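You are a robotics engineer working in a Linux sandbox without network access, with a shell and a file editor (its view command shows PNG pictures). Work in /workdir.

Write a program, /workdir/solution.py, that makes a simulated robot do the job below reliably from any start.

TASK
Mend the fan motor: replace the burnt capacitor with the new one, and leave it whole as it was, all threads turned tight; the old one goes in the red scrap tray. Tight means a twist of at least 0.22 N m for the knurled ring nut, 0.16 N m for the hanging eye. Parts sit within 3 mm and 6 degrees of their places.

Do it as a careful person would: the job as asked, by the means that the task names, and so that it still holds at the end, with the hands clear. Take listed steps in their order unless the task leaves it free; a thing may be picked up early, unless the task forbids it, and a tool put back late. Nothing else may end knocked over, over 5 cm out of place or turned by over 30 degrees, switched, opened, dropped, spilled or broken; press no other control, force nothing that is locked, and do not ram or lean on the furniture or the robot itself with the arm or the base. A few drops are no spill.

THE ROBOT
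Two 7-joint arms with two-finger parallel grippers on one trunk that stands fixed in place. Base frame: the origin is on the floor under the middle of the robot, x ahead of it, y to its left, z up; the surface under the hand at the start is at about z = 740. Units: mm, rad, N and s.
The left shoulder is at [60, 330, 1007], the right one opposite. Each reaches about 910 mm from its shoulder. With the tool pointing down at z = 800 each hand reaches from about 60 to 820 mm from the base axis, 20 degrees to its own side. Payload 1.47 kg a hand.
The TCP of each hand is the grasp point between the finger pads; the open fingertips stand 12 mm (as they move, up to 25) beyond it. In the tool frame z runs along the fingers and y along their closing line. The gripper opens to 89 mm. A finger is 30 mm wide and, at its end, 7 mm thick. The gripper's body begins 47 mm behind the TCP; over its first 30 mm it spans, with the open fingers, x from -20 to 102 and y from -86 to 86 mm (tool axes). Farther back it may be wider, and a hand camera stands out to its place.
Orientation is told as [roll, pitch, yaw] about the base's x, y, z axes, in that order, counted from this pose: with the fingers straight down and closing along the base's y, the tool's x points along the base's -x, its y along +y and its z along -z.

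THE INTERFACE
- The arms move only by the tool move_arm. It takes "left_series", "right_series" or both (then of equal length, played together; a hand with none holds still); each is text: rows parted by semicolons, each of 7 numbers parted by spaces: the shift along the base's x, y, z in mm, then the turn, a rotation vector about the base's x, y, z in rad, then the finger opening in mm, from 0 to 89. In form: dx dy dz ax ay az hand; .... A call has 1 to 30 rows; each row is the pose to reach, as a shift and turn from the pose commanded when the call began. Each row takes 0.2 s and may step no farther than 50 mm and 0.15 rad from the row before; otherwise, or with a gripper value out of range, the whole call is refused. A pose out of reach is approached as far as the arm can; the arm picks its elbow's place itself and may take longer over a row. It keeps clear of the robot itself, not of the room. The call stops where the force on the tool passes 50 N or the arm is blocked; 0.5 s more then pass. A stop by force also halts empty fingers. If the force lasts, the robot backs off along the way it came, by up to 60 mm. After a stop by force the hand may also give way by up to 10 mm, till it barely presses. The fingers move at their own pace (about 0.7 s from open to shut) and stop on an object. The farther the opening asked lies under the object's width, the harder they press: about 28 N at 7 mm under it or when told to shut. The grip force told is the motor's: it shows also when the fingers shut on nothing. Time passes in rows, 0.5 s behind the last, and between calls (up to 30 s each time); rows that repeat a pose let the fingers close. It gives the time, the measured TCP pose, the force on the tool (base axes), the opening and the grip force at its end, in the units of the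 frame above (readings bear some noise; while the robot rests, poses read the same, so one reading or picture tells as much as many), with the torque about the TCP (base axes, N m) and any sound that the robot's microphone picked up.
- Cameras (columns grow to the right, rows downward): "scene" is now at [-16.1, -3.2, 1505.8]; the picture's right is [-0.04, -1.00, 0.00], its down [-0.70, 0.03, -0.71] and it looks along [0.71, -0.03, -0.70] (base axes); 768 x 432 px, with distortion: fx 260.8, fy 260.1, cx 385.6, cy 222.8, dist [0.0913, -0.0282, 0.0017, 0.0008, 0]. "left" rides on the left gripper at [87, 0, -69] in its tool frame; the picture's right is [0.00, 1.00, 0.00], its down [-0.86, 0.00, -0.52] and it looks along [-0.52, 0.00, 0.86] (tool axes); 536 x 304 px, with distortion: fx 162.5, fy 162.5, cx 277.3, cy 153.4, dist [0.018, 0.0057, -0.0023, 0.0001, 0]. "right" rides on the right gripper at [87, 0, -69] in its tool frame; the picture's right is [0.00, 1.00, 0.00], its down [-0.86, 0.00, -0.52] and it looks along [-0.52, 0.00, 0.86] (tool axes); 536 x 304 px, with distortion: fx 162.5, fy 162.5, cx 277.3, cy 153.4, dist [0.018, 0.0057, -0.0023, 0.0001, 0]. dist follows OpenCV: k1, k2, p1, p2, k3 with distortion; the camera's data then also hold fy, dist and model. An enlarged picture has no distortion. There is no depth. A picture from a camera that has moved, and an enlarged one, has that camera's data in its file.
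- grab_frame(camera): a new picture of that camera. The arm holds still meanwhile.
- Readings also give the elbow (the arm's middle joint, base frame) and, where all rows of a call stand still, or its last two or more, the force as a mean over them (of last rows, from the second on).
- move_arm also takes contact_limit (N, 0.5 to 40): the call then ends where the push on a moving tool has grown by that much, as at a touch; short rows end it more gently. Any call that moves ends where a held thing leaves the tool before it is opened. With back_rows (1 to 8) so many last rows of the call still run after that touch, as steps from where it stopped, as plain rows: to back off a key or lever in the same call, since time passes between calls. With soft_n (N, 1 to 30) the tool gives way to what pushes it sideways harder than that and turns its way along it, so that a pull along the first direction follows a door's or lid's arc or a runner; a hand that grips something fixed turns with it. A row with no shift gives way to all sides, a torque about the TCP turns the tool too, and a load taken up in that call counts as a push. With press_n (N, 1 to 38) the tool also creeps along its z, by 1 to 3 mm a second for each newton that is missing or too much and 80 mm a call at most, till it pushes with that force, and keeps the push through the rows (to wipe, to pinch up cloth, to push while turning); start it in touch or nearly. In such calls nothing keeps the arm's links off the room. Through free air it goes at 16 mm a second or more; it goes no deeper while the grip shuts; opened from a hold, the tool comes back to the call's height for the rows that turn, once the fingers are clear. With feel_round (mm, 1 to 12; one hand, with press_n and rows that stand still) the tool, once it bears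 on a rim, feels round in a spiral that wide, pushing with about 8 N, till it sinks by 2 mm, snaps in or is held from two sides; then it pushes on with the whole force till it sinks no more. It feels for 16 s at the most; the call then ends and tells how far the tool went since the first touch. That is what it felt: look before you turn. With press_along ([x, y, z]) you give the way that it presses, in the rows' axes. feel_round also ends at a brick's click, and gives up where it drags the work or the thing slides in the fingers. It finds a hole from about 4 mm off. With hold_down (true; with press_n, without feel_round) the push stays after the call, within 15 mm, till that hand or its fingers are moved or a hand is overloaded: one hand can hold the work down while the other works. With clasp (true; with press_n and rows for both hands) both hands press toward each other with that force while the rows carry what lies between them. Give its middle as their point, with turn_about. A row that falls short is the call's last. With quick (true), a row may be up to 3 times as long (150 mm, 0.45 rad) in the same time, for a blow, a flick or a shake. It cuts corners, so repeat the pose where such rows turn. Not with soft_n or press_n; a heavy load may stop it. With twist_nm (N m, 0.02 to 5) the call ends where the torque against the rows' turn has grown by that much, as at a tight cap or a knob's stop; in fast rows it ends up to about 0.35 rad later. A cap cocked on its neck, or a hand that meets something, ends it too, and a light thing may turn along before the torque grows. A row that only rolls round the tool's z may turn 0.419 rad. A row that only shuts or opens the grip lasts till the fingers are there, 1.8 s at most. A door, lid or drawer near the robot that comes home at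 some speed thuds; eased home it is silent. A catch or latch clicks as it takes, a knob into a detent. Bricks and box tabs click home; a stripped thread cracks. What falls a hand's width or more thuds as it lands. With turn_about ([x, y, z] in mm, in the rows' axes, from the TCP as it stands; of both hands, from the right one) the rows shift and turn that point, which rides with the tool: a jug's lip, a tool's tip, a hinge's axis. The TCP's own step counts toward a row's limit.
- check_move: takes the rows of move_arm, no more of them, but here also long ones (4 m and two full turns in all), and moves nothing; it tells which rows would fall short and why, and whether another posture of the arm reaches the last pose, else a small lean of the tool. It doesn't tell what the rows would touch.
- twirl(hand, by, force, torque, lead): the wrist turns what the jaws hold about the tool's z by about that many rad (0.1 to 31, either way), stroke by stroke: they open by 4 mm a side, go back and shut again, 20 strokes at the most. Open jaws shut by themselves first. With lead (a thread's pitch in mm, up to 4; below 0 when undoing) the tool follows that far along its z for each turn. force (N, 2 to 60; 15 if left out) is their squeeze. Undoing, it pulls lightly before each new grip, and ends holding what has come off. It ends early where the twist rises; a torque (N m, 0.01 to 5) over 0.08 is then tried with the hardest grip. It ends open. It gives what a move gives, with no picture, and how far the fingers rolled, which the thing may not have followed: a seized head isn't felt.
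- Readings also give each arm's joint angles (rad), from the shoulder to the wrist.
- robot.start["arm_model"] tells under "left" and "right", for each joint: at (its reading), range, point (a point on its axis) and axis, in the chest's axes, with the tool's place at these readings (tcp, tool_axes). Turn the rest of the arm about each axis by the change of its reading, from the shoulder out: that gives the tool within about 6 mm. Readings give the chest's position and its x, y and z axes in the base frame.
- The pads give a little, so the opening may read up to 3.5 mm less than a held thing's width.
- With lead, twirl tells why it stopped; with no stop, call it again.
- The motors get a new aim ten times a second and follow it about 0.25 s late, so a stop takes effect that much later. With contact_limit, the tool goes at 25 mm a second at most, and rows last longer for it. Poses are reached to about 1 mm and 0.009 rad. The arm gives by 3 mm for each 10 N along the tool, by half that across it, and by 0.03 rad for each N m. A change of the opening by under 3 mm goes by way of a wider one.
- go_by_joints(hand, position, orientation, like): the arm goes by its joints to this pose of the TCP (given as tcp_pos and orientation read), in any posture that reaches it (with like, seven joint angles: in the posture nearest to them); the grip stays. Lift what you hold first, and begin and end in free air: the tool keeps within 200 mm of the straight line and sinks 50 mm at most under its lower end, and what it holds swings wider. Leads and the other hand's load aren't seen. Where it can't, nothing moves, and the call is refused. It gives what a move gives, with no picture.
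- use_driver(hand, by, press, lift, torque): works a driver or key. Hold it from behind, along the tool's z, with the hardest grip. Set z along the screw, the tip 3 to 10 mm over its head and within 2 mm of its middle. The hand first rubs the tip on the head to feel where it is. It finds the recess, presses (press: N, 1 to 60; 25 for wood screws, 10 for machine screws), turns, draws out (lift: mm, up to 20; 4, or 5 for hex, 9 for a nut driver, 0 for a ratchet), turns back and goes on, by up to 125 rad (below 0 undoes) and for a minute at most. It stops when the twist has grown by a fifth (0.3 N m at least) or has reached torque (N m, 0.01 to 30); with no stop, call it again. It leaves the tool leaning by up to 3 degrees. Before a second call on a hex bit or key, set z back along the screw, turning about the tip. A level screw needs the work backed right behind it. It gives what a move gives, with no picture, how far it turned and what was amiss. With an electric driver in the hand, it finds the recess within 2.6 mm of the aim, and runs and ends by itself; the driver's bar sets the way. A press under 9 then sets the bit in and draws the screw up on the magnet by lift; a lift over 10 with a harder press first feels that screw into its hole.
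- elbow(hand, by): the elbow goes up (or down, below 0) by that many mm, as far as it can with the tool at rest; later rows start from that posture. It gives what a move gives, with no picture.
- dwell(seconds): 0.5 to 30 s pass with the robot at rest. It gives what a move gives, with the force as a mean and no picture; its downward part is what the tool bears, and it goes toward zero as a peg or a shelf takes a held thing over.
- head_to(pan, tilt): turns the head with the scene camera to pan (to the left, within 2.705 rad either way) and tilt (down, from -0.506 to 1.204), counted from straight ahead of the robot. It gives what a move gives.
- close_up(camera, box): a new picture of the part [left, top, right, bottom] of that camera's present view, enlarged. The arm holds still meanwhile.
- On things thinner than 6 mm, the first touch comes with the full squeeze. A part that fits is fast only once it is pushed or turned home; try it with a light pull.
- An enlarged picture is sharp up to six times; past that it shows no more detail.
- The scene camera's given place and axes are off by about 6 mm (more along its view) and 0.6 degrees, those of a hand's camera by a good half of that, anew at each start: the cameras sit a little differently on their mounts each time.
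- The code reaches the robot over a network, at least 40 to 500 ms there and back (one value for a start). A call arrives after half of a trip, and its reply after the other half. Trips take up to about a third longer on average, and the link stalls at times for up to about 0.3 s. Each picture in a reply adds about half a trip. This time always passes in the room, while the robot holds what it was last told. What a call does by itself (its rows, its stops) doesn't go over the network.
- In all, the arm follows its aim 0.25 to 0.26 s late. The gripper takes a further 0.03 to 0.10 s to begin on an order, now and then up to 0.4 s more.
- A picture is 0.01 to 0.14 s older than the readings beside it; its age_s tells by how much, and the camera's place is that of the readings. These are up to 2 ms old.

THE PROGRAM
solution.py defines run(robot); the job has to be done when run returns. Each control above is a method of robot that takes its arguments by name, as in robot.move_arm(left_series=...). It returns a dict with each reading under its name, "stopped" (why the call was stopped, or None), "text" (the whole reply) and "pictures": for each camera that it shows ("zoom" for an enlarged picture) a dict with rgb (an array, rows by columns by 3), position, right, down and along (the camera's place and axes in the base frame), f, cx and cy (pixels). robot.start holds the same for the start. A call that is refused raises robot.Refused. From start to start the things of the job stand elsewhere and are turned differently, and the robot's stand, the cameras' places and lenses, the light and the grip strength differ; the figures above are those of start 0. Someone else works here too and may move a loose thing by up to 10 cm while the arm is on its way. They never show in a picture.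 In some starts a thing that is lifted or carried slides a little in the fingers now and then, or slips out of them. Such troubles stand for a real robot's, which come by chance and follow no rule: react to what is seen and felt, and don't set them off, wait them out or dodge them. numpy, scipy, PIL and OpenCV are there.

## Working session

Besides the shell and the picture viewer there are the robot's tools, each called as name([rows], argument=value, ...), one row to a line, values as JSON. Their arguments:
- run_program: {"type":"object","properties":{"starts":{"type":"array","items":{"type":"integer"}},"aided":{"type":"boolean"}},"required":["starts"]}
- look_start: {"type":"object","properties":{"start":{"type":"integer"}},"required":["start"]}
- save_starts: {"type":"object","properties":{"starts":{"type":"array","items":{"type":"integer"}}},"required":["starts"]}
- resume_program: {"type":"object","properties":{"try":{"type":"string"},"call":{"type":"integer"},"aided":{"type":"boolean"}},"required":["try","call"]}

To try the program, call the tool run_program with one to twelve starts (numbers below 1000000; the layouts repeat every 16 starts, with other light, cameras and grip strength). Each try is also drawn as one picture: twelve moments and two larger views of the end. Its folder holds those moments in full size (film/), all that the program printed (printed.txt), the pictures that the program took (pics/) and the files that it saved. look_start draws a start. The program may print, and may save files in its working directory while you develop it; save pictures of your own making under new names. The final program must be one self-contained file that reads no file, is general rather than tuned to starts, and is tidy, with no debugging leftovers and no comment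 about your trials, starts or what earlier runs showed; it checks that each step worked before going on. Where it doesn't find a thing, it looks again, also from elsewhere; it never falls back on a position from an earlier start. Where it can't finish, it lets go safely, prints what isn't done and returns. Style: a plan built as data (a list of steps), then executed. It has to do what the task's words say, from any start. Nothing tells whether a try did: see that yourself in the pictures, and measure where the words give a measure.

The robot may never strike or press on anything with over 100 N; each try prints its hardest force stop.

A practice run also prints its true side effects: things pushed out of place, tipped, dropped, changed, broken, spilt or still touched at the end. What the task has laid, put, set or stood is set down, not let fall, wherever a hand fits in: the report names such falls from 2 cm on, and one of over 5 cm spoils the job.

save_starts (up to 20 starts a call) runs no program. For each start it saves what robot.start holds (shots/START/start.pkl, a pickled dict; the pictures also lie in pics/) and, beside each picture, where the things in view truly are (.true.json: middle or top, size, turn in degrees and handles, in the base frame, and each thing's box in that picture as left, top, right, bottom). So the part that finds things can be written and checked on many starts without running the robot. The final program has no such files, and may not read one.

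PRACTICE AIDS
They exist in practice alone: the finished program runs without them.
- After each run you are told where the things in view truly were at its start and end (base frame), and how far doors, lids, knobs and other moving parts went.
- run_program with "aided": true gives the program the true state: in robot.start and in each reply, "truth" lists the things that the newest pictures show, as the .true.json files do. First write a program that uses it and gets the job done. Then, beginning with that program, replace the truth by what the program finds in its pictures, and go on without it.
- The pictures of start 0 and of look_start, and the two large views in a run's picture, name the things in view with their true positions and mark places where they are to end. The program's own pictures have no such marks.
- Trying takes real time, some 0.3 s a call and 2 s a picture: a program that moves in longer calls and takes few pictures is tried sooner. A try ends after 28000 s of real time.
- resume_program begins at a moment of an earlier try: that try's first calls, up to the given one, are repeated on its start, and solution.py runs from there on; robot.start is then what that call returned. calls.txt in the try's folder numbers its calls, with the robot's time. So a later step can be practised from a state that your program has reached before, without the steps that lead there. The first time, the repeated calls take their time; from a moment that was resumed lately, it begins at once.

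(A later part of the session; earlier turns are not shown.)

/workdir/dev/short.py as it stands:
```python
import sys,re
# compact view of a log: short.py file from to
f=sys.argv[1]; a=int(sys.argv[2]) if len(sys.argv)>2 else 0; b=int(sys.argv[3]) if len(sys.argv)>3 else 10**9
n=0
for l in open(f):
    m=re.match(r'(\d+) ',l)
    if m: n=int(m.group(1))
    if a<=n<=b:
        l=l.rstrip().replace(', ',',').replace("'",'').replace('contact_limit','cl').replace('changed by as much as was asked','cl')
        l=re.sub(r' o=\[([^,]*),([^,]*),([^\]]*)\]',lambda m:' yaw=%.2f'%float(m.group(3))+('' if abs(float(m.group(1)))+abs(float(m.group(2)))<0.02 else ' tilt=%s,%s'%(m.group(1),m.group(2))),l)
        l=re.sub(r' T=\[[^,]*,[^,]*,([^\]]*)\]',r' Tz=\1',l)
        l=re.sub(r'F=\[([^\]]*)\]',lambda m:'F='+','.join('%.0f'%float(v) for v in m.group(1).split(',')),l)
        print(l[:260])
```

```bash
cd /workdir && grep '^   #' runs/023_start48/log.txt | cut -c1-200 | sed -n '1,200p' | grep -v SIGHT | tail -100
```

```text
   # SOCKET ERR [-0.1, -0.7, 0.3] yaw 0 true tilt 0 at [669.0, 150.0, 822.0]
   # ===== put_aside clip
   # SET clip [468.0, 120.0, 740.3] yaw 0.52
   # ===== scrap
   # SET burnt capacitor [532.0, -40.0, 740.3] yaw 0.52
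   # INJECT burnt capacitor at [590.  42. 835.]
   # PRINT Trouble: the burnt capacitor slipped out of the fingers.
   # FIT burnt capacitor 2 views [579.1, 73.3, 759.3] tilt 90 levels [740.0] score -0.42 o 0.20 f 0.03 BAD ERR [81.4, 32.4, 5.3] yaw -90 true tilt 180 at [505.0, 29.0, 754.0] cpu 4.3
   # FIT burnt capacitor 2 views [504.7, 28.8, 740.3] tilt 0 levels [740.0] score 1.88 o 0.67 f 0.92 GOOD ERR [-0.3, -0.2, 0.3] yaw -0 true tilt 180 at [505.0, 29.0, 754.0] cpu 3.6
   # FIT burnt capacitor 1 views [505.3, 29.8, 740.3] tilt 0 levels [740.0] score 2.17 o 0.69 f 0.94 GOOD ERR [0.3, 0.8, 0.3] yaw -1 true tilt 180 at [505.0, 29.0, 754.0] cpu 2.5
   # PICK burnt capacitor right tool [0.0, 0.0, 35.0] lean 0.00 width 38 tipping 0.00
   # FIT scrap tray 1 views [735.1, -210.1, 740.3] tilt 0 levels [740.0] score 1.72 o 0.58 f 0.73 GOOD ERR [5.1, -0.1, 0.3] yaw -0 cpu 1.5
   # SET burnt capacitor [735.2, -210.2, 744.4] yaw 0.00
   # FIT burnt capacitor 1 views [741.3, -208.9, 744.3] tilt 0 levels [744.0] score 1.66 o 0.61 f 0.82 GOOD ERR [1.3, 0.1, 0.3] yaw 0 true tilt 180 at [740.0, -209.0, 758.0] cpu 2.1
   # ===== mount new capacitor
   # FIT new capacitor 2 views [525.5, 57.3, 749.3] tilt 90 levels [740.0] score 2.11 o 0.55 f 0.92 GOOD ERR [-0.3, -1.2, 0.3] yaw 1 true tilt 90 at [535.0, 69.0, 749.0] cpu 4.5
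   # FIT new capacitor 2 views [525.4, 57.2, 749.3] tilt 90 levels [740.0] score 2.09 o 0.54 f 0.93 GOOD ERR [-0.3, -1.4, 0.3] yaw 0 true tilt 90 at [535.0, 69.0, 749.0] cpu 4.0
   # PICK new capacitor left tool [-19.1, 0.0, 14.0] lean 0.00 width 28 tipping 0.00
   # SET new capacitor [458.7, -2.5, 749.3] yaw 0.84
   # INJECT new capacitor at [459.  -2. 774.]
   # PRINT Trouble: the new capacitor slipped out of the fingers.
   # FIT new capacitor 2 views [503.1, 42.6, 749.3] tilt 90 levels [740.0] score 1.46 o 0.55 f 0.79 GOOD ERR [0.9, 0.6, 0.3] yaw -180 true tilt 90 at [497.0, 29.0, 749.0] cpu 5.5
   # FIT new capacitor 2 views [491.6, 14.9, 749.3] tilt 90 levels [740.0] score 2.06 o 0.53 f 0.89 GOOD ERR [-0.1, -1.2, 0.3] yaw -0 true tilt 90 at [497.0, 29.0, 749.0] cpu 4.6
   # FIT new capacitor 2 views [491.7, 15.7, 749.3] tilt 90 levels [740.0] score 2.30 o 0.64 f 0.96 GOOD ERR [-0.2, -0.3, 0.3] yaw 0 true tilt 90 at [497.0, 29.0, 749.0] cpu 4.4
   # PICK new capacitor left tool [-18.3, 0.0, 16.0] lean 0.00 width 38 tipping 0.00
   # SET new capacitor [457.0, -0.7, 749.3] yaw 0.67
   # FIT new capacitor 2 views [456.5, -1.7, 749.3] tilt 90 levels [740.0] score 2.54 o 0.59 f 0.96 GOOD ERR [-0.5, -1.1, 0.3] yaw 0 true tilt 90 at [468.0, 8.0, 749.0] cpu 4.3
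   # PICK new capacitor left tool [-21.1, -0.0, 28.2] lean 0.57 width 38 tipping 1.57
   # SET new capacitor [468.0, 8.0, 740.3] yaw 0.67
   # FIT new capacitor 2 views [468.5, 6.1, 740.3] tilt 0 levels [740.0] score 1.57 o 0.57 f 0.90 GOOD ERR [0.5, 0.1, 0.3] yaw -179 true tilt 180 at [468.0, 6.0, 754.0] cpu 3.5
   # PICK new capacitor left tool [0.0, 0.0, 35.0] lean 0.00 width 38 tipping 0.00
   # OFFERED new capacitor [0.2, 1.0, 0.5]
   # TOP new capacitor -0.4 snapped False
   # FIT new capacitor 2 views [669.1, 149.0, 834.3] tilt 180 levels [802.0, 814.0, 806.0, 813.0] score 2.02 o 0.93 f 0.90 GOOD  cpu 8.3
   # FIT new capacitor 2 views [669.2, 149.9, 832.8] tilt 179 levels [802.0, 814.0, 806.0, 813.0] score 2.00 o 0.94 f 0.90 GOOD  cpu 8.6
   # PICK new capacitor left tool [0.3, 0.3, -7.3] lean 0.00 width 38 tipping 0.00
   # SET new capacitor [532.0, 311.8, 768.6] yaw -1.04
   # FIT new capacitor 2 views [532.5, 311.2, 768.3] tilt 180 levels [740.0] score 1.79 o 0.66 f 0.89 GOOD ERR [0.5, -0.8, 0.3] yaw 0 true tilt 180 at [532.0, 312.0, 754.0] cpu 4.5
   # PICK new capacitor left tool [-18.6, 0.0, -2.2] lean 0.57 width 38 tipping 1.57
   # SET new capacitor [516.1, 298.0, 749.4] yaw 1.58
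   # FIT new capacitor 2 views [517.5, 297.9, 749.3] tilt 90 levels [740.0] score 2.67 o 0.69 f 0.96 GOOD ERR [1.1, -0.1, 0.3] yaw 0 true tilt 90 at [516.0, 312.0, 749.0] cpu 4.4
   # PICK new capacitor left tool [-21.1, 0.0, 28.2] lean 0.57 width 38 tipping 1.57
   # SET new capacitor [516.0, 328.0, 740.3] yaw 1.59
   # FIT new capacitor 2 views [515.7, 328.6, 740.3] tilt 0 levels [740.0] score 2.36 o 0.64 f 0.94 GOOD ERR [-0.3, -0.4, 0.3] yaw 0 true tilt 0 at [516.0, 329.0, 754.0] cpu 4.4
   # PICK new capacitor left tool [0.0, 0.0, 35.0] lean 0.00 width 38 tipping 0.00
   # SET new capacitor [516.0, 328.0, 740.3] yaw 1.60
   # PRINT Trouble: the new capacitor did not go home.
   # FIT new capacitor 2 views [515.5, 326.6, 740.3] tilt 0 levels [740.0] score 2.37 o 0.61 f 0.94 GOOD ERR [-0.5, -0.4, 0.3] yaw 1 true tilt 0 at [516.0, 327.0, 754.0] cpu 4.5
   # PICK new capacitor left tool [0.0, 0.0, 35.0] lean 0.00 width 38 tipping 0.00
   # OFFERED new capacitor [0.0, 0.5, -0.1]
   # TOP new capacitor -0.5 snapped True
   # ===== mount clip
   # FIT clip 2 views [469.6, 120.3, 740.3] tilt 0 levels [740.0] score 1.72 o 0.72 f 0.86 GOOD ERR [-0.4, 0.3, 0.3] yaw -0 true tilt 0 at [470.0, 120.0, 756.0] cpu 3.3
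   # PICK clip left tool [0.0, 0.0, 36.0] lean 0.00 width 52 tipping 0.00
   # INJECT clip at [514. 127. 783.]
   # PRINT Trouble: the clip slipped out of the fingers.
   # FIT clip 2 views [508.0, 122.4, 740.3] tilt 0 levels [740.0] score 1.64 o 0.70 f 0.83 GOOD ERR [0.0, -0.6, 0.3] yaw 0 true tilt 0 at [508.0, 123.0, 756.0] cpu 2.5
   # FIT clip 2 views [508.2, 122.5, 740.3] tilt 0 levels [740.0] score 1.69 o 0.70 f 0.83 GOOD ERR [0.2, -0.5, 0.3] yaw -0 true tilt 0 at [508.0, 123.0, 756.0] cpu 2.6
   # FIT clip 2 views [507.8, 122.6, 740.3] tilt 0 levels [740.0] score 2.15 o 0.90 f 0.87 GOOD ERR [-0.2, -0.4, 0.3] yaw -0 true tilt 0 at [508.0, 123.0, 756.0] cpu 3.6
   # PICK clip left tool [0.0, 0.0, 36.0] lean 0.00 width 52 tipping 0.00
   # OFFERED clip [-0.1, 0.4, -0.4]
   # TOP clip -1.1 snapped True
   # ===== mount canopy
   # FIT canopy 2 views [643.8, 390.5, 740.3] tilt 0 levels [740.0] score 1.38 o 0.70 f 0.96 GOOD ERR [-1.2, -1.5, 0.3] yaw -4 true tilt 0 at [645.0, 392.0, 778.0] cpu 2.4
   # PICK canopy left tool [0.0, 0.0, 83.0] lean 0.00 width 39.5 tipping 0.00
   # INJECT canopy at [664. 194. 927.]
   # PRINT Trouble: the canopy slipped out of the fingers.
   # TOP canopy -inf snapped False
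   # FIT canopy 2 views [667.5, 139.2, 802.3] tilt 0 levels [740.0, 802.0] score 0.70 o 0.22 f 0.81 BAD ERR [188.5, -359.8, 62.3] yaw 4 true tilt 0 at [479.0, 499.0, 778.0] cpu 4.4
   # FIT canopy 2 views [671.1, 113.2, 821.2] tilt 135 levels [740.0, 753.0, 802.0] score 0.52 o 0.31 f 0.82 BAD ERR [205.8, -362.7, 16.3] yaw 6 true tilt 0 at [479.0, 499.0, 778.0] cpu 2.7
   # FIT canopy 2 views [476.8, 499.0, 740.3] tilt 0 levels [740.0] score 1.36 o 0.68 f 0.95 GOOD ERR [-2.2, 0.0, 0.3] yaw -2 true tilt 0 at [479.0, 499.0, 778.0] cpu 2.1
   # FIT canopy 2 views [476.9, 497.8, 740.3] tilt 0 levels [740.0] score 1.32 o 0.64 f 0.96 GOOD ERR [-2.1, -1.2, 0.3] yaw -2 true tilt 0 at [479.0, 499.0, 778.0] cpu 1.7
   # PICK canopy left tool [0.0, 0.0, 83.0] lean 0.00 width 39.5 tipping 0.00
   # OFFERED canopy [-0.1, 0.6, -0.2]
   # TOP canopy -0.4 snapped False
   # ===== mount ring nut
   # FIT ring nut 2 views [516.7, 215.5, 740.3] tilt 0 levels [740.0] score 0.63 o 0.64 f 0.53 GOOD ERR [0.7, -0.5, 0.3] yaw 3 true tilt 0 at [516.0, 216.0, 746.0] cpu 1.1
   # PICK ring nut left tool [0.0, 0.0, 25.7] lean 0.00 width 36 tipping 0.00
   # INJECT ring nut at [636. 173. 915.]
   # PRINT Trouble: the ring nut slipped out of the fingers.
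   # TOP ring nut -inf snapped False
   # FIT ring nut 2 views [722.7, 136.7, 802.3] tilt 0 levels [802.0, 860.0] score -0.31 o -0.01 f 0.25 BAD ERR [173.7, -77.3, 62.3] yaw -4 true tilt 180 at [549.0, 214.0, 746.0] cpu 1.7
   # FIT ring nut 2 views [548.4, 213.6, 740.3] tilt 0 levels [740.0] score 1.42 o 0.71 f 0.71 GOOD ERR [-0.6, -0.4, 0.3] yaw -2 true tilt 180 at [549.0, 214.0, 746.0] cpu 0.9
   # FIT ring nut 2 views [549.0, 213.4, 740.3] tilt 0 levels [740.0] score 0.72 o 0.70 f 0.52 GOOD ERR [0.0, -0.6, 0.3] yaw -3 true tilt 180 at [549.0, 214.0, 746.0] cpu 0.9
   # PICK ring nut left tool [0.0, 0.0, 25.7] lean 0.00 width 36 tipping 0.00
   # OFFERED ring nut [-0.1, 0.4, 0.0]
   # TOP ring nut -0.3 snapped False
   # PRINT Trouble: the ring nut is not tight.
   # TOP ring nut -0.6 snapped False
   # PRINT Trouble: the ring nut is not tight.
   # TOP ring nut -0.7 snapped False
   # PRINT Trouble: the ring nut is not tight.
   # TOP ring nut -0.4 snapped False
   # PRINT Trouble: the ring nut is not tight.
   # TOP ring nut -0.6 snapped False
   # PRINT Trouble: the ring nut is not tight.
   # TOP ring nut -0.4 snapped False
   # PRINT Trouble: the ring nut is not tight.
   # ===== rest
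   # PRINT Not done: screw on the ring nut and tighten it; screw on the hanging eye and tighten it.
```

```bash
cd /workdir && n=$(grep -n 'OFFERED ring nut' runs/023_start48/log.txt | cut -d: -f1); sed -n "$((n-8)),$((n+1))p" runs/023_start48/log.txt | cut -c1-20 ; python3 dev/short.py runs/023_start48/log.txt | awk '/OFFERED ring nut/{f=1} f' | head -75 | cut -c1-200
```

```text
560 t=1103.1 l [5: 9
561 t=1104.4 l [3: -
562 t=1105.3 l [1: -
563 t=1107.5 l [8: -
564 t=1108.4 l [1: -
565 t=1109.3 l [1: -
566 t=1111.4 l [7: -
567 t=1114.0 l [10: 
   # OFFERED ring nu
568 t=1118.3 l [16: 
   # OFFERED ring nut [-0.1,0.4,0.0]
568 t=1118.3 l [16: 0 0 0 0 0 -4.7 0]{press_n: 4,soft_n: 2,twist_nm: 0.1} p=[699.8,149.3,904.2] yaw=0.01 F=2,0,3 Tz=-0.01 op=35.9 j7=-2.54
569 t=1119.4 l [1: 0 0 0 0 0 0 52] p=[699.0,149.8,902.1] yaw=0.01 F=0,-0,0 Tz=0.02 op=52.1 j7=-2.53
570 t=1122.6 l [13: 0 0 0 0 0 5.24 52] p=[699.8,150.8,903.0] yaw=-1.03 F=0,-0,0 Tz=-0.01 op=52.1 j7=2.40
571 t=1123.5 l [1: 0.0938 -1.2 1.99 0.0006 0.0022 -0.0042 52] p=[699.7,149.0,905.4] yaw=-1.03 F=0,-1,1 Tz=-0.01 op=52.1 j7=2.40
572 t=1124.6 l [1: 0 0 0 0 0 0 0] p=[699.9,149.1,905.2] yaw=-1.04 F=-0,0,1 Tz=0.01 op=36.0 j7=2.40
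573 t=1128.8 l [18: 0 0 0 0 0 -5.15 0]{press_n: 4,soft_n: 2,twist_nm: 0.1} p=[700.2,150.3,904.3] yaw=0.09 F=3,1,3 Tz=0.02 op=36.0 j7=-2.50
574 t=1130.3 l [1: 0 0 0 0 0 0 52] p=[700.0,150.1,904.1] yaw=0.09 F=-1,-1,-0 Tz=-0.01 op=51.8 j7=-2.50
575 t=1133.6 l [13: 0 0 0 0 0 5.24 52] p=[699.6,149.8,902.8] yaw=-0.95 F=1,-0,-0 Tz=0.0 op=51.8 j7=2.44
576 t=1134.5 l [1: 0.254 -0.405 2.15 -0.0043 0.0019 -0.0098 52] p=[700.4,149.4,905.1] yaw=-0.96 F=0,-1,1 Tz=-0.02 op=51.8 j7=2.42
577 t=1136.2 l [1: 0 0 0 0 0 0 0] p=[700.2,149.7,905.5] yaw=-0.96 F=-0,-1,0 Tz=-0.02 op=36.3 j7=2.42
578 t=1140.5 l [18: 0 0 0 0 0 -5.17 0]{press_n: 4,soft_n: 2,twist_nm: 0.1} p=[700.4,149.9,903.7] yaw=0.14 F=1,1,4 Tz=0.02 op=35.6 j7=-2.48
579 t=1141.6 l [1: 0 0 0 0 0 0 52] p=[700.3,149.8,902.3] yaw=0.15 F=0,1,-0 Tz=-0.01 op=52.0 j7=-2.47
580 t=1145.0 l [13: 0 0 0 0 0 5.24 52] p=[700.8,149.8,902.7] yaw=-0.90 F=0,-0,0 Tz=0.03 op=52.0 j7=2.45
581 t=1145.9 l [1: -0.706 -0.405 2.23 0.0013 0.001 0.0006 52] p=[699.6,149.9,905.2] yaw=-0.90 F=-0,0,0 Tz=0.02 op=52.0 j7=2.45
582 t=1146.8 l [1: 0.254 -0.485 0.233 0.0018 0.0004 0.003 52] p=[699.6,148.8,904.9] yaw=-0.90 F=0,0,-1 Tz=-0.02 op=52.0 j7=2.45
583 t=1148.0 l [1: 0 0 0 0 0 0 0] p=[699.9,149.1,904.9] yaw=-0.89 F=0,0,-1 Tz=0.02 op=35.7 j7=2.46
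584 t=1152.5 l [18: 0 0 0 0 0 -5.21 0]{press_n: 4,soft_n: 2,twist_nm: 0.1} p=[699.8,149.9,903.6] yaw=0.17 F=2,-0,5 Tz=0.03 op=34.9 j7=-2.46
585 t=1154.0 l [1: 0 0 0 0 0 0 52] p=[699.7,149.9,903.4] yaw=0.17 F=-0,-0,0 Tz=-0.03 op=52.2 j7=-2.47
586 t=1157.3 l [13: 0 0 0 0 0 5.24 52] p=[699.9,149.5,901.3] yaw=-0.87 F=0,-0,-1 Tz=-0.02 op=52.2 j7=2.46
587 t=1158.1 l [1: 0.0138 -0.165 3.35 -0.0034 0.0003 -0.0066 52] p=[699.8,149.9,905.3] yaw=-0.88 F=1,0,0 Tz=-0.01 op=52.2 j7=2.44
588 t=1159.0 l [1: 0.0938 -0.485 0.153 0.0039 -0.0009 0.0014 52] p=[699.7,149.1,905.1] yaw=-0.88 F=-1,-0,-0 Tz=0.04 op=52.2 j7=2.44
589 t=1160.3 l [1: 0 0 0 0 0 0 0] p=[699.7,149.4,906.1] yaw=-0.88 F=2,2,1 Tz=-0.01 op=34.9 j7=2.45
590 t=1166.9 l [18: 0 0 0 0 0 -5.2 0]{press_n: 4,soft_n: 2,twist_nm: 0.1} p=[699.9,149.8,905.6] yaw=0.21 F=1,1,3 Tz=0.02 op=34.9 j7=-2.45
591 t=1168.2 l [1: 0 0 0 0 0 0 52] p=[699.8,149.7,903.8] yaw=0.20 F=-0,-0,-1 Tz=-0.01 op=52.2 j7=-2.46
592 t=1171.5 l [13: 0 0 0 0 0 5.24 52] p=[700.0,149.8,903.9] yaw=-0.84 F=0,-0,-0 Tz=0.02 op=52.2 j7=2.47
593 t=1172.5 l [1: -0.0662 -0.405 1.27 0.0012 0.0011 -0.005 52] p=[699.6,149.5,905.8] yaw=-0.84 F=0,-1,1 Tz=0.03 op=52.2 j7=2.46
594 t=1173.6 l [1: 0 0 0 0 0 0 0] p=[699.8,149.2,905.7] yaw=-0.84 F=0,0,0 Tz=0.02 op=34.4 j7=2.47
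595 t=1178.0 l [18: 0 0 0 0 0 -5.22 0]{press_n: 4,soft_n: 2,twist_nm: 0.1} p=[699.8,150.0,904.9] yaw=0.21 F=3,1,3 Tz=0.01 op=34.4 j7=-2.46
596 t=1180.0 l [1: 0 0 0 0 0 0 52] p=[699.7,149.9,904.7] yaw=0.21 F=-0,-1,-0 Tz=0.01 op=51.9 j7=-2.46
597 t=1183.4 l [13: 0 0 0 0 0 5.24 52] p=[699.8,148.9,903.3] yaw=-0.83 F=1,-0,-0 Tz=-0.02 op=51.9 j7=2.47
598 t=1184.3 l [1: 0.0938 0.315 1.75 -0.0001 -0.0023 -0.0098 52] p=[699.4,150.2,904.8] yaw=-0.84 F=0,-1,-1 Tz=0.03 op=51.9 j7=2.46
599 t=1185.2 l [1: 0.414 -0.725 0.553 0.0004 -0.0029 -0.0026 52] p=[699.8,149.3,906.0] yaw=-0.84 F=-1,-0,-0 Tz=-0.04 op=52.3 j7=2.46
600 t=1186.4 l [1: 0 0 0 0 0 0 0] p=[700.2,149.4,906.3] yaw=-0.84 F=1,0,-0 Tz=0.01 op=35.0 j7=2.46
601 t=1191.5 l [18: 0 0 0 0 0 -5.21 0]{press_n: 4,soft_n: 2,twist_nm: 0.1} p=[700.1,149.9,905.4] yaw=0.23 F=1,1,4 Tz=0.05 op=35.0 j7=-2.45
602 t=1193.4 l [1: 0 0 0 0 0 0 52] p=[700.0,149.9,905.2] yaw=0.22 F=-0,1,0 Tz=-0.01 op=52.1 j7=-2.45
603 t=1196.8 l [13: 0 0 0 0 0 5.24 52] p=[699.9,150.6,903.5] yaw=-0.81 F=0,-0,0 Tz=0.04 op=52.1 j7=2.48
604 t=1197.7 l [1: 0.0138 -1.04 1.59 -0.0045 0.0001 -0.0105 52] p=[699.9,149.3,906.0] yaw=-0.82 F=1,0,0 Tz=-0.02 op=52.1 j7=2.47
605 t=1199.3 l [1: 0 0 0 0 0 0 0] p=[700.1,149.2,906.0] yaw=-0.82 F=0,-0,0 Tz=-0.01 op=34.8 j7=2.47
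606 t=1204.5 l [18: 0 0 0 0 0 -5.22 0]{press_n: 4,soft_n: 2,twist_nm: 0.1} p=[700.2,150.3,905.6] yaw=0.23 F=2,0,2 Tz=-0.01 op=34.8 j7=-2.45
607 t=1205.6 l [1: 0 0 0 0 0 0 52] p=[699.5,149.8,903.9] yaw=0.24 F=0,-0,-1 Tz=-0.02 op=52.7 j7=-2.44
608 t=1209.0 l [13: 0 0 0 0 0 5.24 52] p=[699.8,149.5,904.9] yaw=-0.81 F=0,0,1 Tz=-0.01 op=52.7 j7=2.48
609 t=1210.3 l [1: 0 0 0 0 0 0 0] p=[699.9,150.1,904.9] yaw=-0.81 F=-0,0,-0 Tz=0.01 op=35.2 j7=2.48
610 t=1214.5 l [18: 0 0 0 0 0 -5.23 0]{press_n: 4,soft_n: 2,twist_nm: 0.1} p=[699.7,149.7,904.6] yaw=0.24 F=-1,0,5 Tz=0.03 op=35.2 j7=-2.44
611 t=1216.0 l [1: 0 0 0 0 0 0 52] p=[699.6,149.8,904.4] yaw=0.24 F=-1,-0,0 Tz=-0.03 op=51.8 j7=-2.44
612 t=1219.3 l [13: 0 0 0 0 0 5.24 52] p=[699.9,150.3,902.2] yaw=-0.79 F=1,-0,-0 Tz=0.01 op=51.8 j7=2.49
613 t=1220.2 l [1: 0.0138 -0.805 2.63 0.0034 -0 -0.0082 52] p=[699.9,149.0,904.6] yaw=-0.81 F=-0,0,0 Tz=0.01 op=51.8 j7=2.48
614 t=1221.0 l [1: 0.0138 0.235 0.713 -0.0028 0.0018 0.003 52] p=[699.8,149.8,906.1] yaw=-0.81 F=-0,0,-0 Tz=-0.01 op=51.8 j7=2.48
615 t=1222.3 l [1: 0 0 0 0 0 0 0] p=[699.6,149.5,905.8] yaw=-0.81 F=0,-0,-0 Tz=-0.03 op=34.8 j7=2.48
616 t=1227.4 l [18: 0 0 0 0 0 -5.23 0]{press_n: 4,soft_n: 2,twist_nm: 0.1} p=[700.0,149.3,905.2] yaw=0.24 F=0,1,2 Tz=0.0 op=34.8 j7=-2.44
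617 t=1228.5 l [1: 0 0 0 0 0 0 52] p=[699.8,149.4,904.1] yaw=0.25 F=-0,-0,-0 Tz=-0.01 op=52.3 j7=-2.43
618 t=1231.9 l [13: 0 0 0 0 0 5.24 52] p=[700.2,149.0,903.6] yaw=-0.79 F=-0,0,0 Tz=0.04 op=51.9 j7=2.49
619 t=1232.8 l [1: -0.226 0.235 1.51 0.0023 -0 -0.0018 52] p=[699.9,150.1,905.0] yaw=-0.80 F=0,0,0 Tz=0.0 op=52.3 j7=2.48
620 t=1233.6 l [1: 0.0138 -0.645 0.393 0.0028 0.0005 0.0006 52] p=[699.9,148.8,905.7] yaw=-0.80 F=-0,1,-1 Tz=0.02 op=51.8 j7=2.49
621 t=1234.9 l [1: 0 0 0 0 0 0 0] p=[699.9,149.0,905.7] yaw=-0.80 F=-0,-0,0 Tz=-0.03 op=35.1 j7=2.49
622 t=1239.2 l [18: 0 0 0 0 0 -5.24 0]{press_n: 4,soft_n: 2,twist_nm: 0.1} p=[700.0,149.5,905.5] yaw=0.24 F=3,-0,4 Tz=0.02 op=35.1 j7=-2.45
623 t=1241.1 l [1: 0 0 0 0 0 0 52] p=[699.8,149.5,905.3] yaw=0.23 F=-0,0,1 Tz=-0.02 op=52.0 j7=-2.45
624 t=1244.3 l [13: 0 0 0 0 0 5.24 52] p=[699.7,150.0,903.3] yaw=-0.80 F=-0,0,1 Tz=-0.01 op=52.0 j7=2.48
625 t=1245.2 l [1: 0.174 -0.565 1.75 -0.0012 -0.0011 -0.0154 52] p=[700.2,148.2,905.9] yaw=-0.82 F=-0,-1,0 Tz=0.0 op=52.1 j7=2.47
626 t=1246.1 l [1: -0.226 0.875 -0.327 -0.0011 0.0012 0.0046 52] p=[699.9,149.7,905.1] yaw=-0.81 F=0,1,1 Tz=-0.03 op=52.1 j7=2.47
627 t=1247.7 l [1: 0 0 0 0 0 0 0] p=[699.9,149.8,905.1] yaw=-0.81 F=0,-1,-0 Tz=0.0 op=34.7 j7=2.47
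628 t=1252.5 l [18: 0 0 0 0 0 -5.22 0]{press_n: 4,soft_n: 2,twist_nm: 0.1} p=[699.6,149.4,904.7] yaw=0.24 F=0,1,3 Tz=0.06 op=34.7 j7=-2.44
629 t=1253.7 l [1: 0 0 0 0 0 0 52] p=[699.8,149.1,902.4] yaw=0.24 F=1,0,0 Tz=0.01 op=52.0 j7=-2.44
630 t=1256.9 l [13: 0 0 0 0 0 5.24 52] p=[699.3,149.4,902.7] yaw=-0.80 F=0,1,-0 Tz=-0.03 op=52.0 j7=2.48
631 t=1257.8 l [1: 0.494 -0.0849 2.23 0.0028 -0.0029 -0.0042 52] p=[700.1,149.1,905.0] yaw=-0.80 F=0,1,-0 Tz=-0.02 op=52.0 j7=2.48
632 t=1258.9 l [1: 0 0 0 0 0 0 0] p=[700.2,149.3,904.9] yaw=-0.80 F=-0,-0,-0 Tz=-0.01 op=35.0 j7=2.48
633 t=1264.8 l [18: 0 0 0 0 0 -5.24 0]{press_n: 4,soft_n: 2,twist_nm: 0.1} p=[699.7,149.7,904.5] yaw=0.24 F=-1,1,4 Tz=-0.01 op=35.0 j7=-2.44
634 t=1265.8 l [1: 0 0 0 0 0 0 52] p=[699.8,149.5,903.2] yaw=0.24 F=-0,-0,1 Tz=0.0 op=52.2 j7=-2.44
635 t=1269.2 l [13: 0 0 0 0 0 5.24 52] p=[699.9,149.9,903.5] yaw=-0.80 F=-0,-0,-0 Tz=-0.01 op=52.2 j7=2.49
636 t=1270.1 l [1: 0.0138 -0.485 1.59 -0.0028 0.0029 -0.0066 52] p=[700.2,148.5,904.2] yaw=-0.81 F=0,-0,0 Tz=0.0 op=52.2 j7=2.48
637 t=1270.9 l [1: -0.226 0.635 1.03 -0.0033 0.0035 0.003 52] p=[700.1,149.4,906.0] yaw=-0.81 F=-0,-1,0 Tz=-0.03 op=52.2 j7=2.47
638 t=1272.0 l [1: 0 0 0 0 0 0 0] p=[700.1,149.5,905.8] yaw=-0.81 F=1,-0,0 Tz=-0.02 op=34.8 j7=2.47
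639 t=1276.7 l [18: 0 0 0 0 0 -5.22 0]{press_n: 4,soft_n: 2,twist_nm: 0.1} p=[700.0,149.8,905.4] yaw=0.25 F=-0,-0,3 Tz=0.03 op=34.8 j7=-2.44
640 t=1277.7 l [1: 0 0 0 0 0 0 52] p=[700.0,150.0,904.0] yaw=0.25 F=-0,0,-0 Tz=0.01 op=52.4 j7=-2.44
641 t=1281.0 l [13: 0 0 0 0 0 5.24 52] p=[700.1,149.5,904.2] yaw=-0.79 F=0,-0,-0 Tz=-0.01 op=51.8 j7=2.49Traceback (most recent call last):
  File "/workdir/dev/short.py", line 13, in <module>
    print(l[:260])
    ~~~~~^^^^^^^^^
BrokenPipeError: [Errno 32] Broken pipe
```

```bash
cd /workdir && grep '^   #' runs/023_start52/log.txt | cut -c1-190 | grep -v SIGHT | tail -62
```

```text
   # PRINT Trouble: the burnt capacitor slipped out of the fingers.
   # FIT burnt capacitor 2 views [553.7, 44.2, 741.7] tilt 4 levels [740.0, 744.0] score 0.52 o 0.55 f 0.84 GOOD ERR [0.7, -0.8, 1.7] yaw 2 true tilt 0 at [554.0, 45.0, 754.0] cpu 5.5
   # FIT burnt capacitor 2 views [554.8, 44.2, 740.1] tilt 0 levels [740.0] score 1.42 o 0.53 f 0.86 GOOD ERR [0.8, -0.8, 0.1] yaw 0 true tilt 0 at [554.0, 45.0, 754.0] cpu 3.6
   # FIT burnt capacitor 2 views [554.1, 44.5, 740.1] tilt 0 levels [740.0] score 0.73 o 0.61 f 0.59 GOOD ERR [0.1, -0.5, 0.1] yaw 0 true tilt 0 at [554.0, 45.0, 754.0] cpu 3.3
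   # PICK burnt capacitor left tool [0.0, 0.0, 35.0] lean 0.00 width 38 tipping 0.00
   # FIT scrap tray 2 views [569.4, -53.7, 740.1] tilt 0 levels [740.0] score 0.77 o 0.52 f 0.56 GOOD ERR [9.4, 0.3, 0.1] yaw -0 cpu 3.2
   # SET burnt capacitor [569.3, -53.7, 744.3] yaw -1.57
   # FIT burnt capacitor 2 views [569.2, -53.1, 744.1] tilt 0 levels [744.0] score 1.37 o 0.58 f 0.82 GOOD ERR [0.2, -0.1, 0.1] yaw -0 true tilt 0 at [569.0, -53.0, 758.0] cpu 2.6
   # ===== mount new capacitor
   # FIT new capacitor 2 views [599.3, 50.4, 740.1] tilt 0 levels [740.0] score 2.03 o 0.55 f 0.90 GOOD ERR [-0.7, 0.4, 0.1] yaw 1 true tilt 0 at [600.0, 50.0, 754.0] cpu 4.0
   # PICK new capacitor left tool [0.0, 0.0, 35.0] lean 0.00 width 38 tipping 0.00
   # OFFERED new capacitor [0.4, 0.1, -0.1]
   # TOP new capacitor -0.3 snapped True
   # ===== mount clip
   # FIT clip 2 views [493.1, 376.2, 746.1] tilt 90 levels [740.0] score 2.47 o 0.90 f 0.85 GOOD ERR [0.1, -0.3, 0.1] yaw -1 true tilt 90 at [477.0, 378.0, 746.0] cpu 4.3
   # PICK clip left tool [-18.5, 0.0, 20.0] lean 0.00 width 52 tipping 0.00
   # SET clip [490.6, 441.4, 746.1] yaw 2.00
   # FIT clip 2 views [491.3, 440.1, 746.1] tilt 90 levels [740.0] score 2.31 o 0.87 f 0.81 GOOD ERR [-0.2, -0.2, 0.1] yaw -0 true tilt 90 at [485.0, 455.0, 746.0] cpu 5.1
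   # PICK clip left tool [-22.8, -0.0, 26.2] lean 0.57 width 52 tipping 1.57
   # SET clip [484.0, 472.0, 740.1] yaw 2.51
   # FIT clip 2 views [484.0, 471.8, 740.1] tilt 0 levels [740.0] score 1.97 o 0.80 f 0.88 GOOD ERR [-0.0, -0.2, 0.1] yaw -0 true tilt 0 at [484.0, 472.0, 756.0] cpu 4.2
   # PICK clip left tool [0.0, 0.0, 36.0] lean 0.00 width 52 tipping 0.00
   # OFFERED clip [0.5, 0.2, -0.3]
   # TOP clip -0.8 snapped True
   # ===== mount canopy
   # FIT canopy 2 views [373.7, 352.6, 740.1] tilt 0 levels [740.0] score 1.28 o 0.69 f 0.91 GOOD ERR [-1.3, 0.6, 0.1] yaw -3 true tilt 0 at [375.0, 352.0, 778.0] cpu 2.9
   # PICK canopy left tool [0.0, 0.0, 83.0] lean 0.00 width 39.5 tipping 0.00
   # OFFERED canopy [-0.3, -0.3, -0.1]
   # TOP canopy -0.3 snapped False
   # ===== mount ring nut
   # FIT ring nut 2 views [421.0, 136.4, 740.1] tilt 0 levels [740.0] score 2.20 o 0.88 f 0.87 GOOD ERR [0.0, 0.4, 0.1] yaw 6 true tilt 0 at [421.0, 136.0, 746.0] cpu 1.9
   # PICK ring nut left tool [0.0, 0.0, 25.7] lean 0.00 width 36 tipping 0.00
   # INJECT ring nut at [481. 174. 844.]
   # PRINT Trouble: the ring nut slipped out of the fingers.
   # FIT ring nut 2 views [471.2, 167.4, 738.6] tilt 1 levels [740.0, 753.0] score 0.66 o 0.73 f 0.53 GOOD ERR [-1.0, 0.4, -1.4] yaw 5 true tilt 0 at [472.0, 167.0, 746.0] cpu 3.7
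   # FIT ring nut 2 views [471.6, 167.5, 740.1] tilt 0 levels [740.0] score 0.20 o 0.57 f 0.44 BAD ERR [-0.4, 0.5, 0.1] yaw 2 true tilt 0 at [472.0, 167.0, 746.0] cpu 2.3
   # FIT ring nut 2 views [508.2, 293.2, 740.1] tilt 0 levels [740.0, 753.0, 802.0] score -0.26 o 0.03 f 0.25 BAD ERR [36.2, 126.2, 0.1] yaw 2 true tilt 0 at [472.0, 167.0, 746.0] cpu 3.8
   # PRINT Trouble: the ring nut is nowhere to be seen.
   # FIT ring nut 2 views [472.1, 167.2, 740.1] tilt 0 levels [740.0] score 1.32 o 0.75 f 0.67 GOOD ERR [0.1, 0.2, 0.1] yaw 1 true tilt 0 at [472.0, 167.0, 746.0] cpu 1.4
   # PICK ring nut left tool [0.0, 0.0, 25.7] lean 0.02 width 36 tipping 0.00
   # OFFERED ring nut [0.4, -0.0, 9.1]
   # TOP ring nut -0.2 snapped False
   # ===== mount hanging eye
   # FIT hanging eye 2 views [403.9, 248.6, 740.1] tilt 0 levels [740.0] score 0.70 o 0.59 f 0.74 GOOD ERR [-0.1, 0.6, -0.4] yaw -1 true tilt 0 at [404.0, 248.0, 766.0] cpu 2.8
   # PICK hanging eye left tool [0.0, 0.0, 46.0] lean 0.00 width 8 tipping 0.00
   # INJECT hanging eye at [483. 250. 848.]
   # PRINT Trouble: the hanging eye slipped out of the fingers.
   # FIT hanging eye 2 views [471.6, 226.8, 754.2] tilt 102 levels [740.0, 753.0, 802.0] score 1.08 o 0.74 f 0.75 GOOD ERR [-0.2, 0.9, -0.1] yaw -2 true tilt 102 at [472.0, 201.0, 749.0] cpu
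   # FIT hanging eye 2 views [471.8, 226.8, 754.2] tilt 102 levels [740.0] score 1.53 o 0.79 f 0.76 GOOD ERR [0.1, 0.8, -0.1] yaw -1 true tilt 102 at [472.0, 201.0, 749.0] cpu 2.7
   # PRINT Trouble: the fingers cannot get at the hanging eye.
   # FIT hanging eye 2 views [471.8, 226.8, 754.2] tilt 102 levels [740.0] score 1.42 o 0.80 f 0.76 GOOD ERR [0.1, 0.9, -0.1] yaw -1 true tilt 102 at [472.0, 201.0, 749.0] cpu 2.8
   # PRINT Trouble: the fingers cannot get at the hanging eye.
   # FIT hanging eye 2 views [471.5, 227.0, 754.2] tilt 102 levels [740.0] score 1.35 o 0.77 f 0.76 GOOD ERR [-0.1, 1.1, -0.1] yaw -1 true tilt 102 at [472.0, 201.0, 749.0] cpu 2.8
   # PRINT Trouble: the fingers cannot get at the hanging eye.
   # FIT hanging eye 2 views [471.6, 226.4, 754.2] tilt 102 levels [740.0] score 1.43 o 0.80 f 0.76 GOOD ERR [-0.2, 0.5, -0.1] yaw -2 true tilt 102 at [472.0, 201.0, 749.0] cpu 2.8
   # PRINT Trouble: the fingers cannot get at the hanging eye.
   # FIT hanging eye 2 views [471.5, 226.5, 754.2] tilt 102 levels [740.0] score 1.24 o 0.71 f 0.76 GOOD ERR [-0.1, 0.6, -0.1] yaw -1 true tilt 102 at [472.0, 201.0, 749.0] cpu 2.6
   # PRINT Trouble: the fingers cannot get at the hanging eye.
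   # FIT hanging eye 2 views [471.6, 227.0, 754.2] tilt 102 levels [740.0] score 1.32 o 0.75 f 0.76 GOOD ERR [-0.1, 1.1, -0.1] yaw -1 true tilt 102 at [472.0, 201.0, 749.0] cpu 2.8
   # PRINT Trouble: the fingers cannot get at the hanging eye.
   # ===== rest
   # PRINT Not done: screw on the hanging eye and tighten it.
```

```bash
cd /workdir && grep '^   #' runs/023_start56/log.txt | cut -c1-190 | grep -v SIGHT | sed -n '8,120p'
```

```text
   # FIT new capacitor 2 views [674.9, -11.7, 740.1] tilt 0 levels [740.0] score 2.59 o 0.56 f 0.95 GOOD ERR [-0.1, 0.3, 0.1] yaw -1 true tilt 0 at [675.0, -12.0, 754.0] cpu 5.1
   # ===== search scrap tray
   # FIT scrap tray 2 views [630.4, -209.8, 740.1] tilt 0 levels [740.0] score 3.16 o 0.70 f 0.90 GOOD ERR [0.4, 0.2, 0.1] yaw -0 cpu 2.3
   # ===== put_aside hanging eye
   # SET hanging eye [420.0, 152.0, 740.1] yaw 1.32
   # ===== put_aside ring nut
   # SET ring nut [564.0, 344.0, 740.1] yaw -2.69
   # PRINT Trouble: the ring nut slipped out of the fingers.
   # FIT ring nut 2 views [557.3, 337.8, 740.1] tilt 0 levels [740.0] score 1.71 o 0.73 f 0.79 GOOD ERR [0.3, -0.2, 0.1] yaw 5 true tilt 0 at [557.0, 338.0, 746.0] cpu 1.8
   # ===== put_aside canopy
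   # SET canopy [388.0, 312.0, 740.1] yaw 0.52
   # ===== see_socket
   # SOCKET ERR [-0.1, -0.1, 0.1] yaw 0 true tilt 0 at [569.0, 150.0, 822.0]
   # ===== put_aside clip
   # SET clip [404.0, 56.0, 740.1] yaw 0.52
   # INJECT clip at [506. 114. 831.]
   # PRINT Trouble: the clip slipped out of the fingers.
   # FIT clip 2 views [426.1, 105.5, 740.1] tilt 0 levels [740.0] score 1.84 o 0.79 f 0.84 GOOD ERR [0.1, -0.5, 0.1] yaw -1 true tilt 0 at [426.0, 106.0, 756.0] cpu 3.7
   # FIT clip 2 views [426.1, 105.4, 740.1] tilt 0 levels [740.0] score 2.05 o 0.82 f 0.85 GOOD ERR [0.1, -0.6, 0.1] yaw 0 true tilt 0 at [426.0, 106.0, 756.0] cpu 4.5
   # ===== scrap
   # SET burnt capacitor [420.0, 8.0, 740.1] yaw 0.52
   # INJECT burnt capacitor at [542. 127. 892.]
   # PRINT Trouble: the burnt capacitor slipped out of the fingers.
   # FIT burnt capacitor 2 views [522.3, 40.9, 762.1] tilt 90 levels [740.0, 753.0] score 1.46 o 0.53 f 0.76 GOOD  cpu 4.7
   # FIT burnt capacitor 2 views [520.5, 40.8, 749.1] tilt 90 levels [740.0, 753.0, 774.0] score 1.30 o 0.52 f 0.79 GOOD  cpu 4.8
   # PRINT Trouble: the fingers cannot get at the burnt capacitor.
   # FIT burnt capacitor 2 views [527.8, 49.4, 753.1] tilt 0 levels [740.0, 753.0, 774.0] score 1.17 o 0.38 f 0.81 GOOD  cpu 5.8
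   # FIT burnt capacitor 1 views [529.2, 70.1, 774.1] tilt 0 levels [740.0, 753.0, 774.0] score 1.88 o 0.49 f 0.90 GOOD  cpu 3.3
   # FIT burnt capacitor 1 views [519.6, 68.3, 740.1] tilt 0 levels [740.0, 753.0, 774.0, 802.0] score 0.76 o 0.41 f 0.77 GOOD  cpu 4.2
   # PRINT Trouble: the fingers cannot get at the burnt capacitor.
   # FIT burnt capacitor 2 views [563.0, 54.0, 740.1] tilt 0 levels [740.0, 753.0, 774.0, 802.0] score 0.96 o 0.45 f 0.71 GOOD  cpu 7.1
   # FIT burnt capacitor 2 views [599.7, 52.4, 740.1] tilt 0 levels [740.0, 753.0, 774.0, 802.0] score 1.02 o 0.29 f 0.85 BAD  cpu 6.7
   # FIT burnt capacitor 2 views [434.4, 220.4, 749.1] tilt 90 levels [740.0] score 1.94 o 0.72 f 0.92 GOOD ERR [0.8, 0.4, 0.1] yaw 0 true tilt 90 at [434.0, 234.0, 749.0] cpu 3.6
   # FIT burnt capacitor 1 views [435.3, 240.2, 740.1] tilt 0 levels [740.0] score 2.15 o 0.78 f 0.94 GOOD ERR [1.3, 6.2, 5.1] yaw 1 true tilt 90 at [434.0, 234.0, 749.0] cpu 1.6
   # PICK burnt capacitor right tool [-2.5, -4.1, 39.8] lean 0.20 width 18 tipping 0.00
   # PRINT Trouble: the fingers missed the burnt capacitor.
   # FIT burnt capacitor 2 views [407.4, 194.7, 749.1] tilt 90 levels [740.0] score 1.93 o 0.64 f 0.92 GOOD ERR [-0.5, -0.3, 0.1] yaw -0 true tilt 90 at [409.0, 209.0, 749.0] cpu 2.9
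   # FIT burnt capacitor 2 views [407.4, 194.9, 749.1] tilt 90 levels [740.0] score 2.32 o 0.78 f 0.94 GOOD ERR [-0.6, -0.2, 0.1] yaw -0 true tilt 90 at [409.0, 209.0, 749.0] cpu 2.9
   # FIT burnt capacitor 2 views [407.8, 195.0, 749.1] tilt 90 levels [740.0] score 2.23 o 0.78 f 0.90 GOOD ERR [-0.2, -0.1, 0.1] yaw -0 true tilt 90 at [409.0, 209.0, 749.0] cpu 3.5
   # PICK burnt capacitor left tool [-18.3, 0.0, 16.0] lean 0.00 width 38 tipping 0.00
   # SET burnt capacitor [316.2, 172.4, 749.1] yaw 0.98
   # FIT burnt capacitor 1 views [321.1, 177.9, 740.1] tilt 0 levels [740.0] score 2.41 o 0.74 f 0.96 GOOD ERR [-1.9, -7.1, 5.1] yaw 1 true tilt 90 at [323.0, 185.0, 749.0] cpu 2.9
   # PICK burnt capacitor right tool [0.0, 0.0, 35.0] lean 0.00 width 38 tipping 0.00
   # PRINT Trouble: the fingers missed the burnt capacitor.
   # FIT burnt capacitor 2 views [319.4, 120.7, 749.1] tilt 90 levels [740.0] score 1.81 o 0.78 f 0.89 GOOD ERR [0.3, -0.8, 0.1] yaw -0 true tilt 90 at [327.0, 133.0, 749.0] cpu 4.6
   # FIT burnt capacitor 2 views [320.1, 121.0, 749.1] tilt 90 levels [740.0] score 2.06 o 0.64 f 0.92 GOOD ERR [1.0, -0.4, 0.1] yaw -0 true tilt 90 at [327.0, 133.0, 749.0] cpu 4.3
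   # FIT burnt capacitor 1 views [317.7, 115.9, 749.1] tilt 90 levels [740.0] score 2.37 o 0.74 f 0.97 GOOD ERR [-1.6, -5.4, 0.1] yaw 1 true tilt 90 at [327.0, 133.0, 749.0] cpu 2.4
   # PICK burnt capacitor right tool [-18.3, 0.0, 16.0] lean 0.00 width 38 tipping 0.00
   # FIT scrap tray 1 views [629.8, -212.4, 740.1] tilt 0 levels [740.0] score 1.80 o 0.49 f 0.78 GOOD ERR [-0.2, -2.4, 0.1] yaw -1 cpu 1.6
   # SET burnt capacitor [643.8, -212.6, 753.2] yaw 3.13
   # FIT burnt capacitor 1 views [632.9, -207.3, 744.1] tilt 0 levels [744.0] score 1.64 o 0.61 f 0.79 GOOD ERR [7.9, 2.7, 5.1] yaw 1 true tilt 90 at [625.0, -210.0, 753.0] cpu 2.7
   # ===== mount new capacitor
   # FIT new capacitor 2 views [675.4, -11.8, 740.1] tilt 0 levels [740.0] score 2.72 o 0.77 f 0.95 GOOD ERR [0.4, 0.2, 0.1] yaw -0 true tilt 0 at [675.0, -12.0, 754.0] cpu 4.0
   # PICK new capacitor left tool [0.0, 0.0, 35.0] lean 0.00 width 38 tipping 0.00
   # OFFERED new capacitor [0.6, -0.1, -0.3]
   # TOP new capacitor -0.5 snapped True
   # ===== mount clip
   # FIT clip 2 views [426.0, 105.7, 740.1] tilt 0 levels [740.0] score 2.27 o 0.93 f 0.87 GOOD ERR [0.0, -0.3, 0.1] yaw 0 true tilt 0 at [426.0, 106.0, 756.0] cpu 4.4
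   # PICK clip left tool [0.0, 0.0, 36.0] lean 0.00 width 52 tipping 0.00
   # OFFERED clip [-0.1, -0.1, -0.3]
   # TOP clip -0.9 snapped True
   # ===== mount canopy
   # FIT canopy 2 views [385.9, 314.3, 740.1] tilt 0 levels [740.0] score 1.46 o 0.76 f 0.97 GOOD ERR [-1.1, 0.3, 0.1] yaw -4 true tilt 0 at [387.0, 314.0, 778.0] cpu 2.9
   # PICK canopy left tool [0.0, 0.0, 83.0] lean 0.00 width 39.5 tipping 0.00
   # INJECT canopy at [545. 179. 927.]
   # PRINT Trouble: the canopy slipped out of the fingers.
   # TOP canopy -inf snapped False
   # FIT canopy 2 views [561.1, 142.3, 802.1] tilt 0 levels [740.0, 802.0] score 0.76 o 0.27 f 0.80 BAD ERR [335.1, -119.7, 62.1] yaw 2 true tilt 0 at [226.0, 262.0, 778.0] cpu 5.1
   # FIT canopy 2 views [571.1, 112.8, 821.0] tilt 135 levels [740.0, 753.0, 802.0] score 0.58 o 0.34 f 0.83 BAD ERR [358.1, -125.7, 16.1] yaw 4 true tilt 0 at [226.0, 262.0, 778.0] cpu 2.9
   # FIT canopy 2 views [223.7, 262.7, 740.1] tilt 0 levels [740.0] score 1.46 o 0.77 f 0.98 GOOD ERR [-2.3, 0.7, 0.1] yaw 2 true tilt 0 at [226.0, 262.0, 778.0] cpu 3.0
   # PRINT Trouble: the right hand did not get to its goal.
   # PRINT Trouble: the right hand did not get to its goal.
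   # FIT canopy 1 views [223.3, 260.0, 740.1] tilt 0 levels [740.0] score 1.39 o 0.68 f 0.97 GOOD ERR [-2.7, -2.0, 0.1] yaw -5 true tilt 0 at [226.0, 262.0, 778.0] cpu 1.0
   # PICK canopy right tool [0.0, 0.0, 86.2] lean 0.00 width 39.5 tipping 0.00
   # SET canopy [324.0, 40.0, 740.1] yaw -0.54
   # FIT canopy 2 views [327.3, 40.3, 740.1] tilt 0 levels [740.0] score 1.42 o 0.69 f 0.98 GOOD ERR [-0.7, 0.3, 0.1] yaw -0 true tilt 0 at [328.0, 40.0, 778.0] cpu 2.2
   # PICK canopy left tool [0.0, 0.0, 83.0] lean 0.00 width 39.5 tipping 0.00
   # PRINT Trouble: the canopy does not go into its place.
   # SET canopy [388.0, 312.0, 740.1] yaw -0.06
   # FIT canopy 2 views [386.3, 311.5, 740.1] tilt 0 levels [740.0] score 1.51 o 0.77 f 0.96 GOOD ERR [-1.7, -0.5, 0.1] yaw -0 true tilt 0 at [388.0, 312.0, 778.0] cpu 1.5
   # FIT canopy 2 views [386.5, 311.7, 740.1] tilt 0 levels [740.0] score 1.53 o 0.77 f 0.97 GOOD ERR [-1.5, -0.3, 0.1] yaw -6 true tilt 0 at [388.0, 312.0, 778.0] cpu 1.7
   # PICK canopy left tool [0.0, 0.0, 83.0] lean 0.00 width 39.5 tipping 0.00
   # OFFERED canopy [-0.9, -0.3, 0.3]
   # TOP canopy -0.3 snapped False
   # ===== mount ring nut
   # FIT ring nut 2 views [557.5, 337.8, 740.1] tilt 0 levels [740.0] score 2.30 o 0.95 f 0.86 GOOD ERR [0.5, -0.2, 0.1] yaw 3 true tilt 0 at [557.0, 338.0, 746.0] cpu 1.0
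   # PICK ring nut left tool [0.0, 0.0, 25.7] lean 0.00 width 36 tipping 0.00
   # INJECT ring nut at [567. 296. 826.]
   # PRINT Trouble: the ring nut slipped out of the fingers.
   # FIT ring nut 2 views [562.8, 307.4, 740.1] tilt 0 levels [740.0, 753.0] score 1.23 o 0.85 f 0.53 GOOD ERR [-0.2, -0.6, 0.1] yaw -6 true tilt 0 at [563.0, 308.0, 746.0] cpu 2.0
   # FIT ring nut 2 views [563.6, 307.6, 740.1] tilt 0 levels [740.0] score 0.82 o 0.76 f 0.52 GOOD ERR [0.6, -0.4, 0.1] yaw 7 true tilt 0 at [563.0, 308.0, 746.0] cpu 1.0
   # FIT ring nut 2 views [563.3, 307.7, 740.1] tilt 0 levels [740.0] score 2.00 o 0.81 f 0.83 GOOD ERR [0.3, -0.3, 0.1] yaw -4 true tilt 0 at [563.0, 308.0, 746.0] cpu 1.0
   # PICK ring nut left tool [0.0, 0.0, 25.7] lean 0.00 width 36 tipping 0.00
   # OFFERED ring nut [0.1, 0.1, 9.1]
   # TOP ring nut -0.3 snapped False
   # ===== mount hanging eye
   # FIT hanging eye 2 views [419.8, 153.6, 740.1] tilt 0 levels [740.0] score 0.84 o 0.66 f 0.75 GOOD ERR [-0.2, -0.4, -0.4] yaw 0 true tilt 0 at [420.0, 154.0, 766.0] cpu 2.7
   # PICK hanging eye left tool [0.0, 0.0, 46.0] lean 0.00 width 8 tipping 0.00
   # INJECT hanging eye at [507. 152. 871.]
   # PRINT Trouble: the hanging eye slipped out of the fingers.
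   # FIT hanging eye 2 views [487.9, 175.6, 800.9] tilt 6 levels [740.0, 753.0, 802.0, 860.0] score 0.08 o 0.34 f 0.53 BAD ERR [42.0, -7.8, 77.3] yaw -25 true tilt 102 at [448.0, 182.0, 749.
   # FIT hanging eye 2 views [468.1, 196.8, 754.2] tilt 102 levels [740.0] score 1.31 o 0.75 f 0.78 GOOD ERR [0.2, -0.2, -0.1] yaw 1 true tilt 102 at [448.0, 182.0, 749.0] cpu 3.0
   # FIT hanging eye 2 views [467.9, 197.2, 754.2] tilt 102 levels [740.0] score 1.39 o 0.72 f 0.76 GOOD ERR [-0.1, 0.2, -0.1] yaw 1 true tilt 102 at [448.0, 182.0, 749.0] cpu 3.4
   # PICK hanging eye left tool [0.0, 23.0, 29.9] lean 0.61 width 38 tipping 1.70
   # SET hanging eye [420.0, 184.0, 740.1] yaw 2.74
   # FIT hanging eye 2 views [419.8, 185.1, 740.1] tilt 0 levels [740.0] score 0.89 o 0.71 f 0.72 GOOD ERR [-0.2, 0.1, -0.4] yaw 0 true tilt 0 at [420.0, 185.0, 766.0] cpu 3.1
   # PICK hanging eye left tool [0.0, 0.0, 46.0] lean 0.00 width 8 tipping 0.00
   # OFFERED hanging eye [0.3, -0.1, 5.3]
   # TOP hanging eye 0.2 snapped False
   # ===== rest
   # PRINT The fan motor is mended.
```

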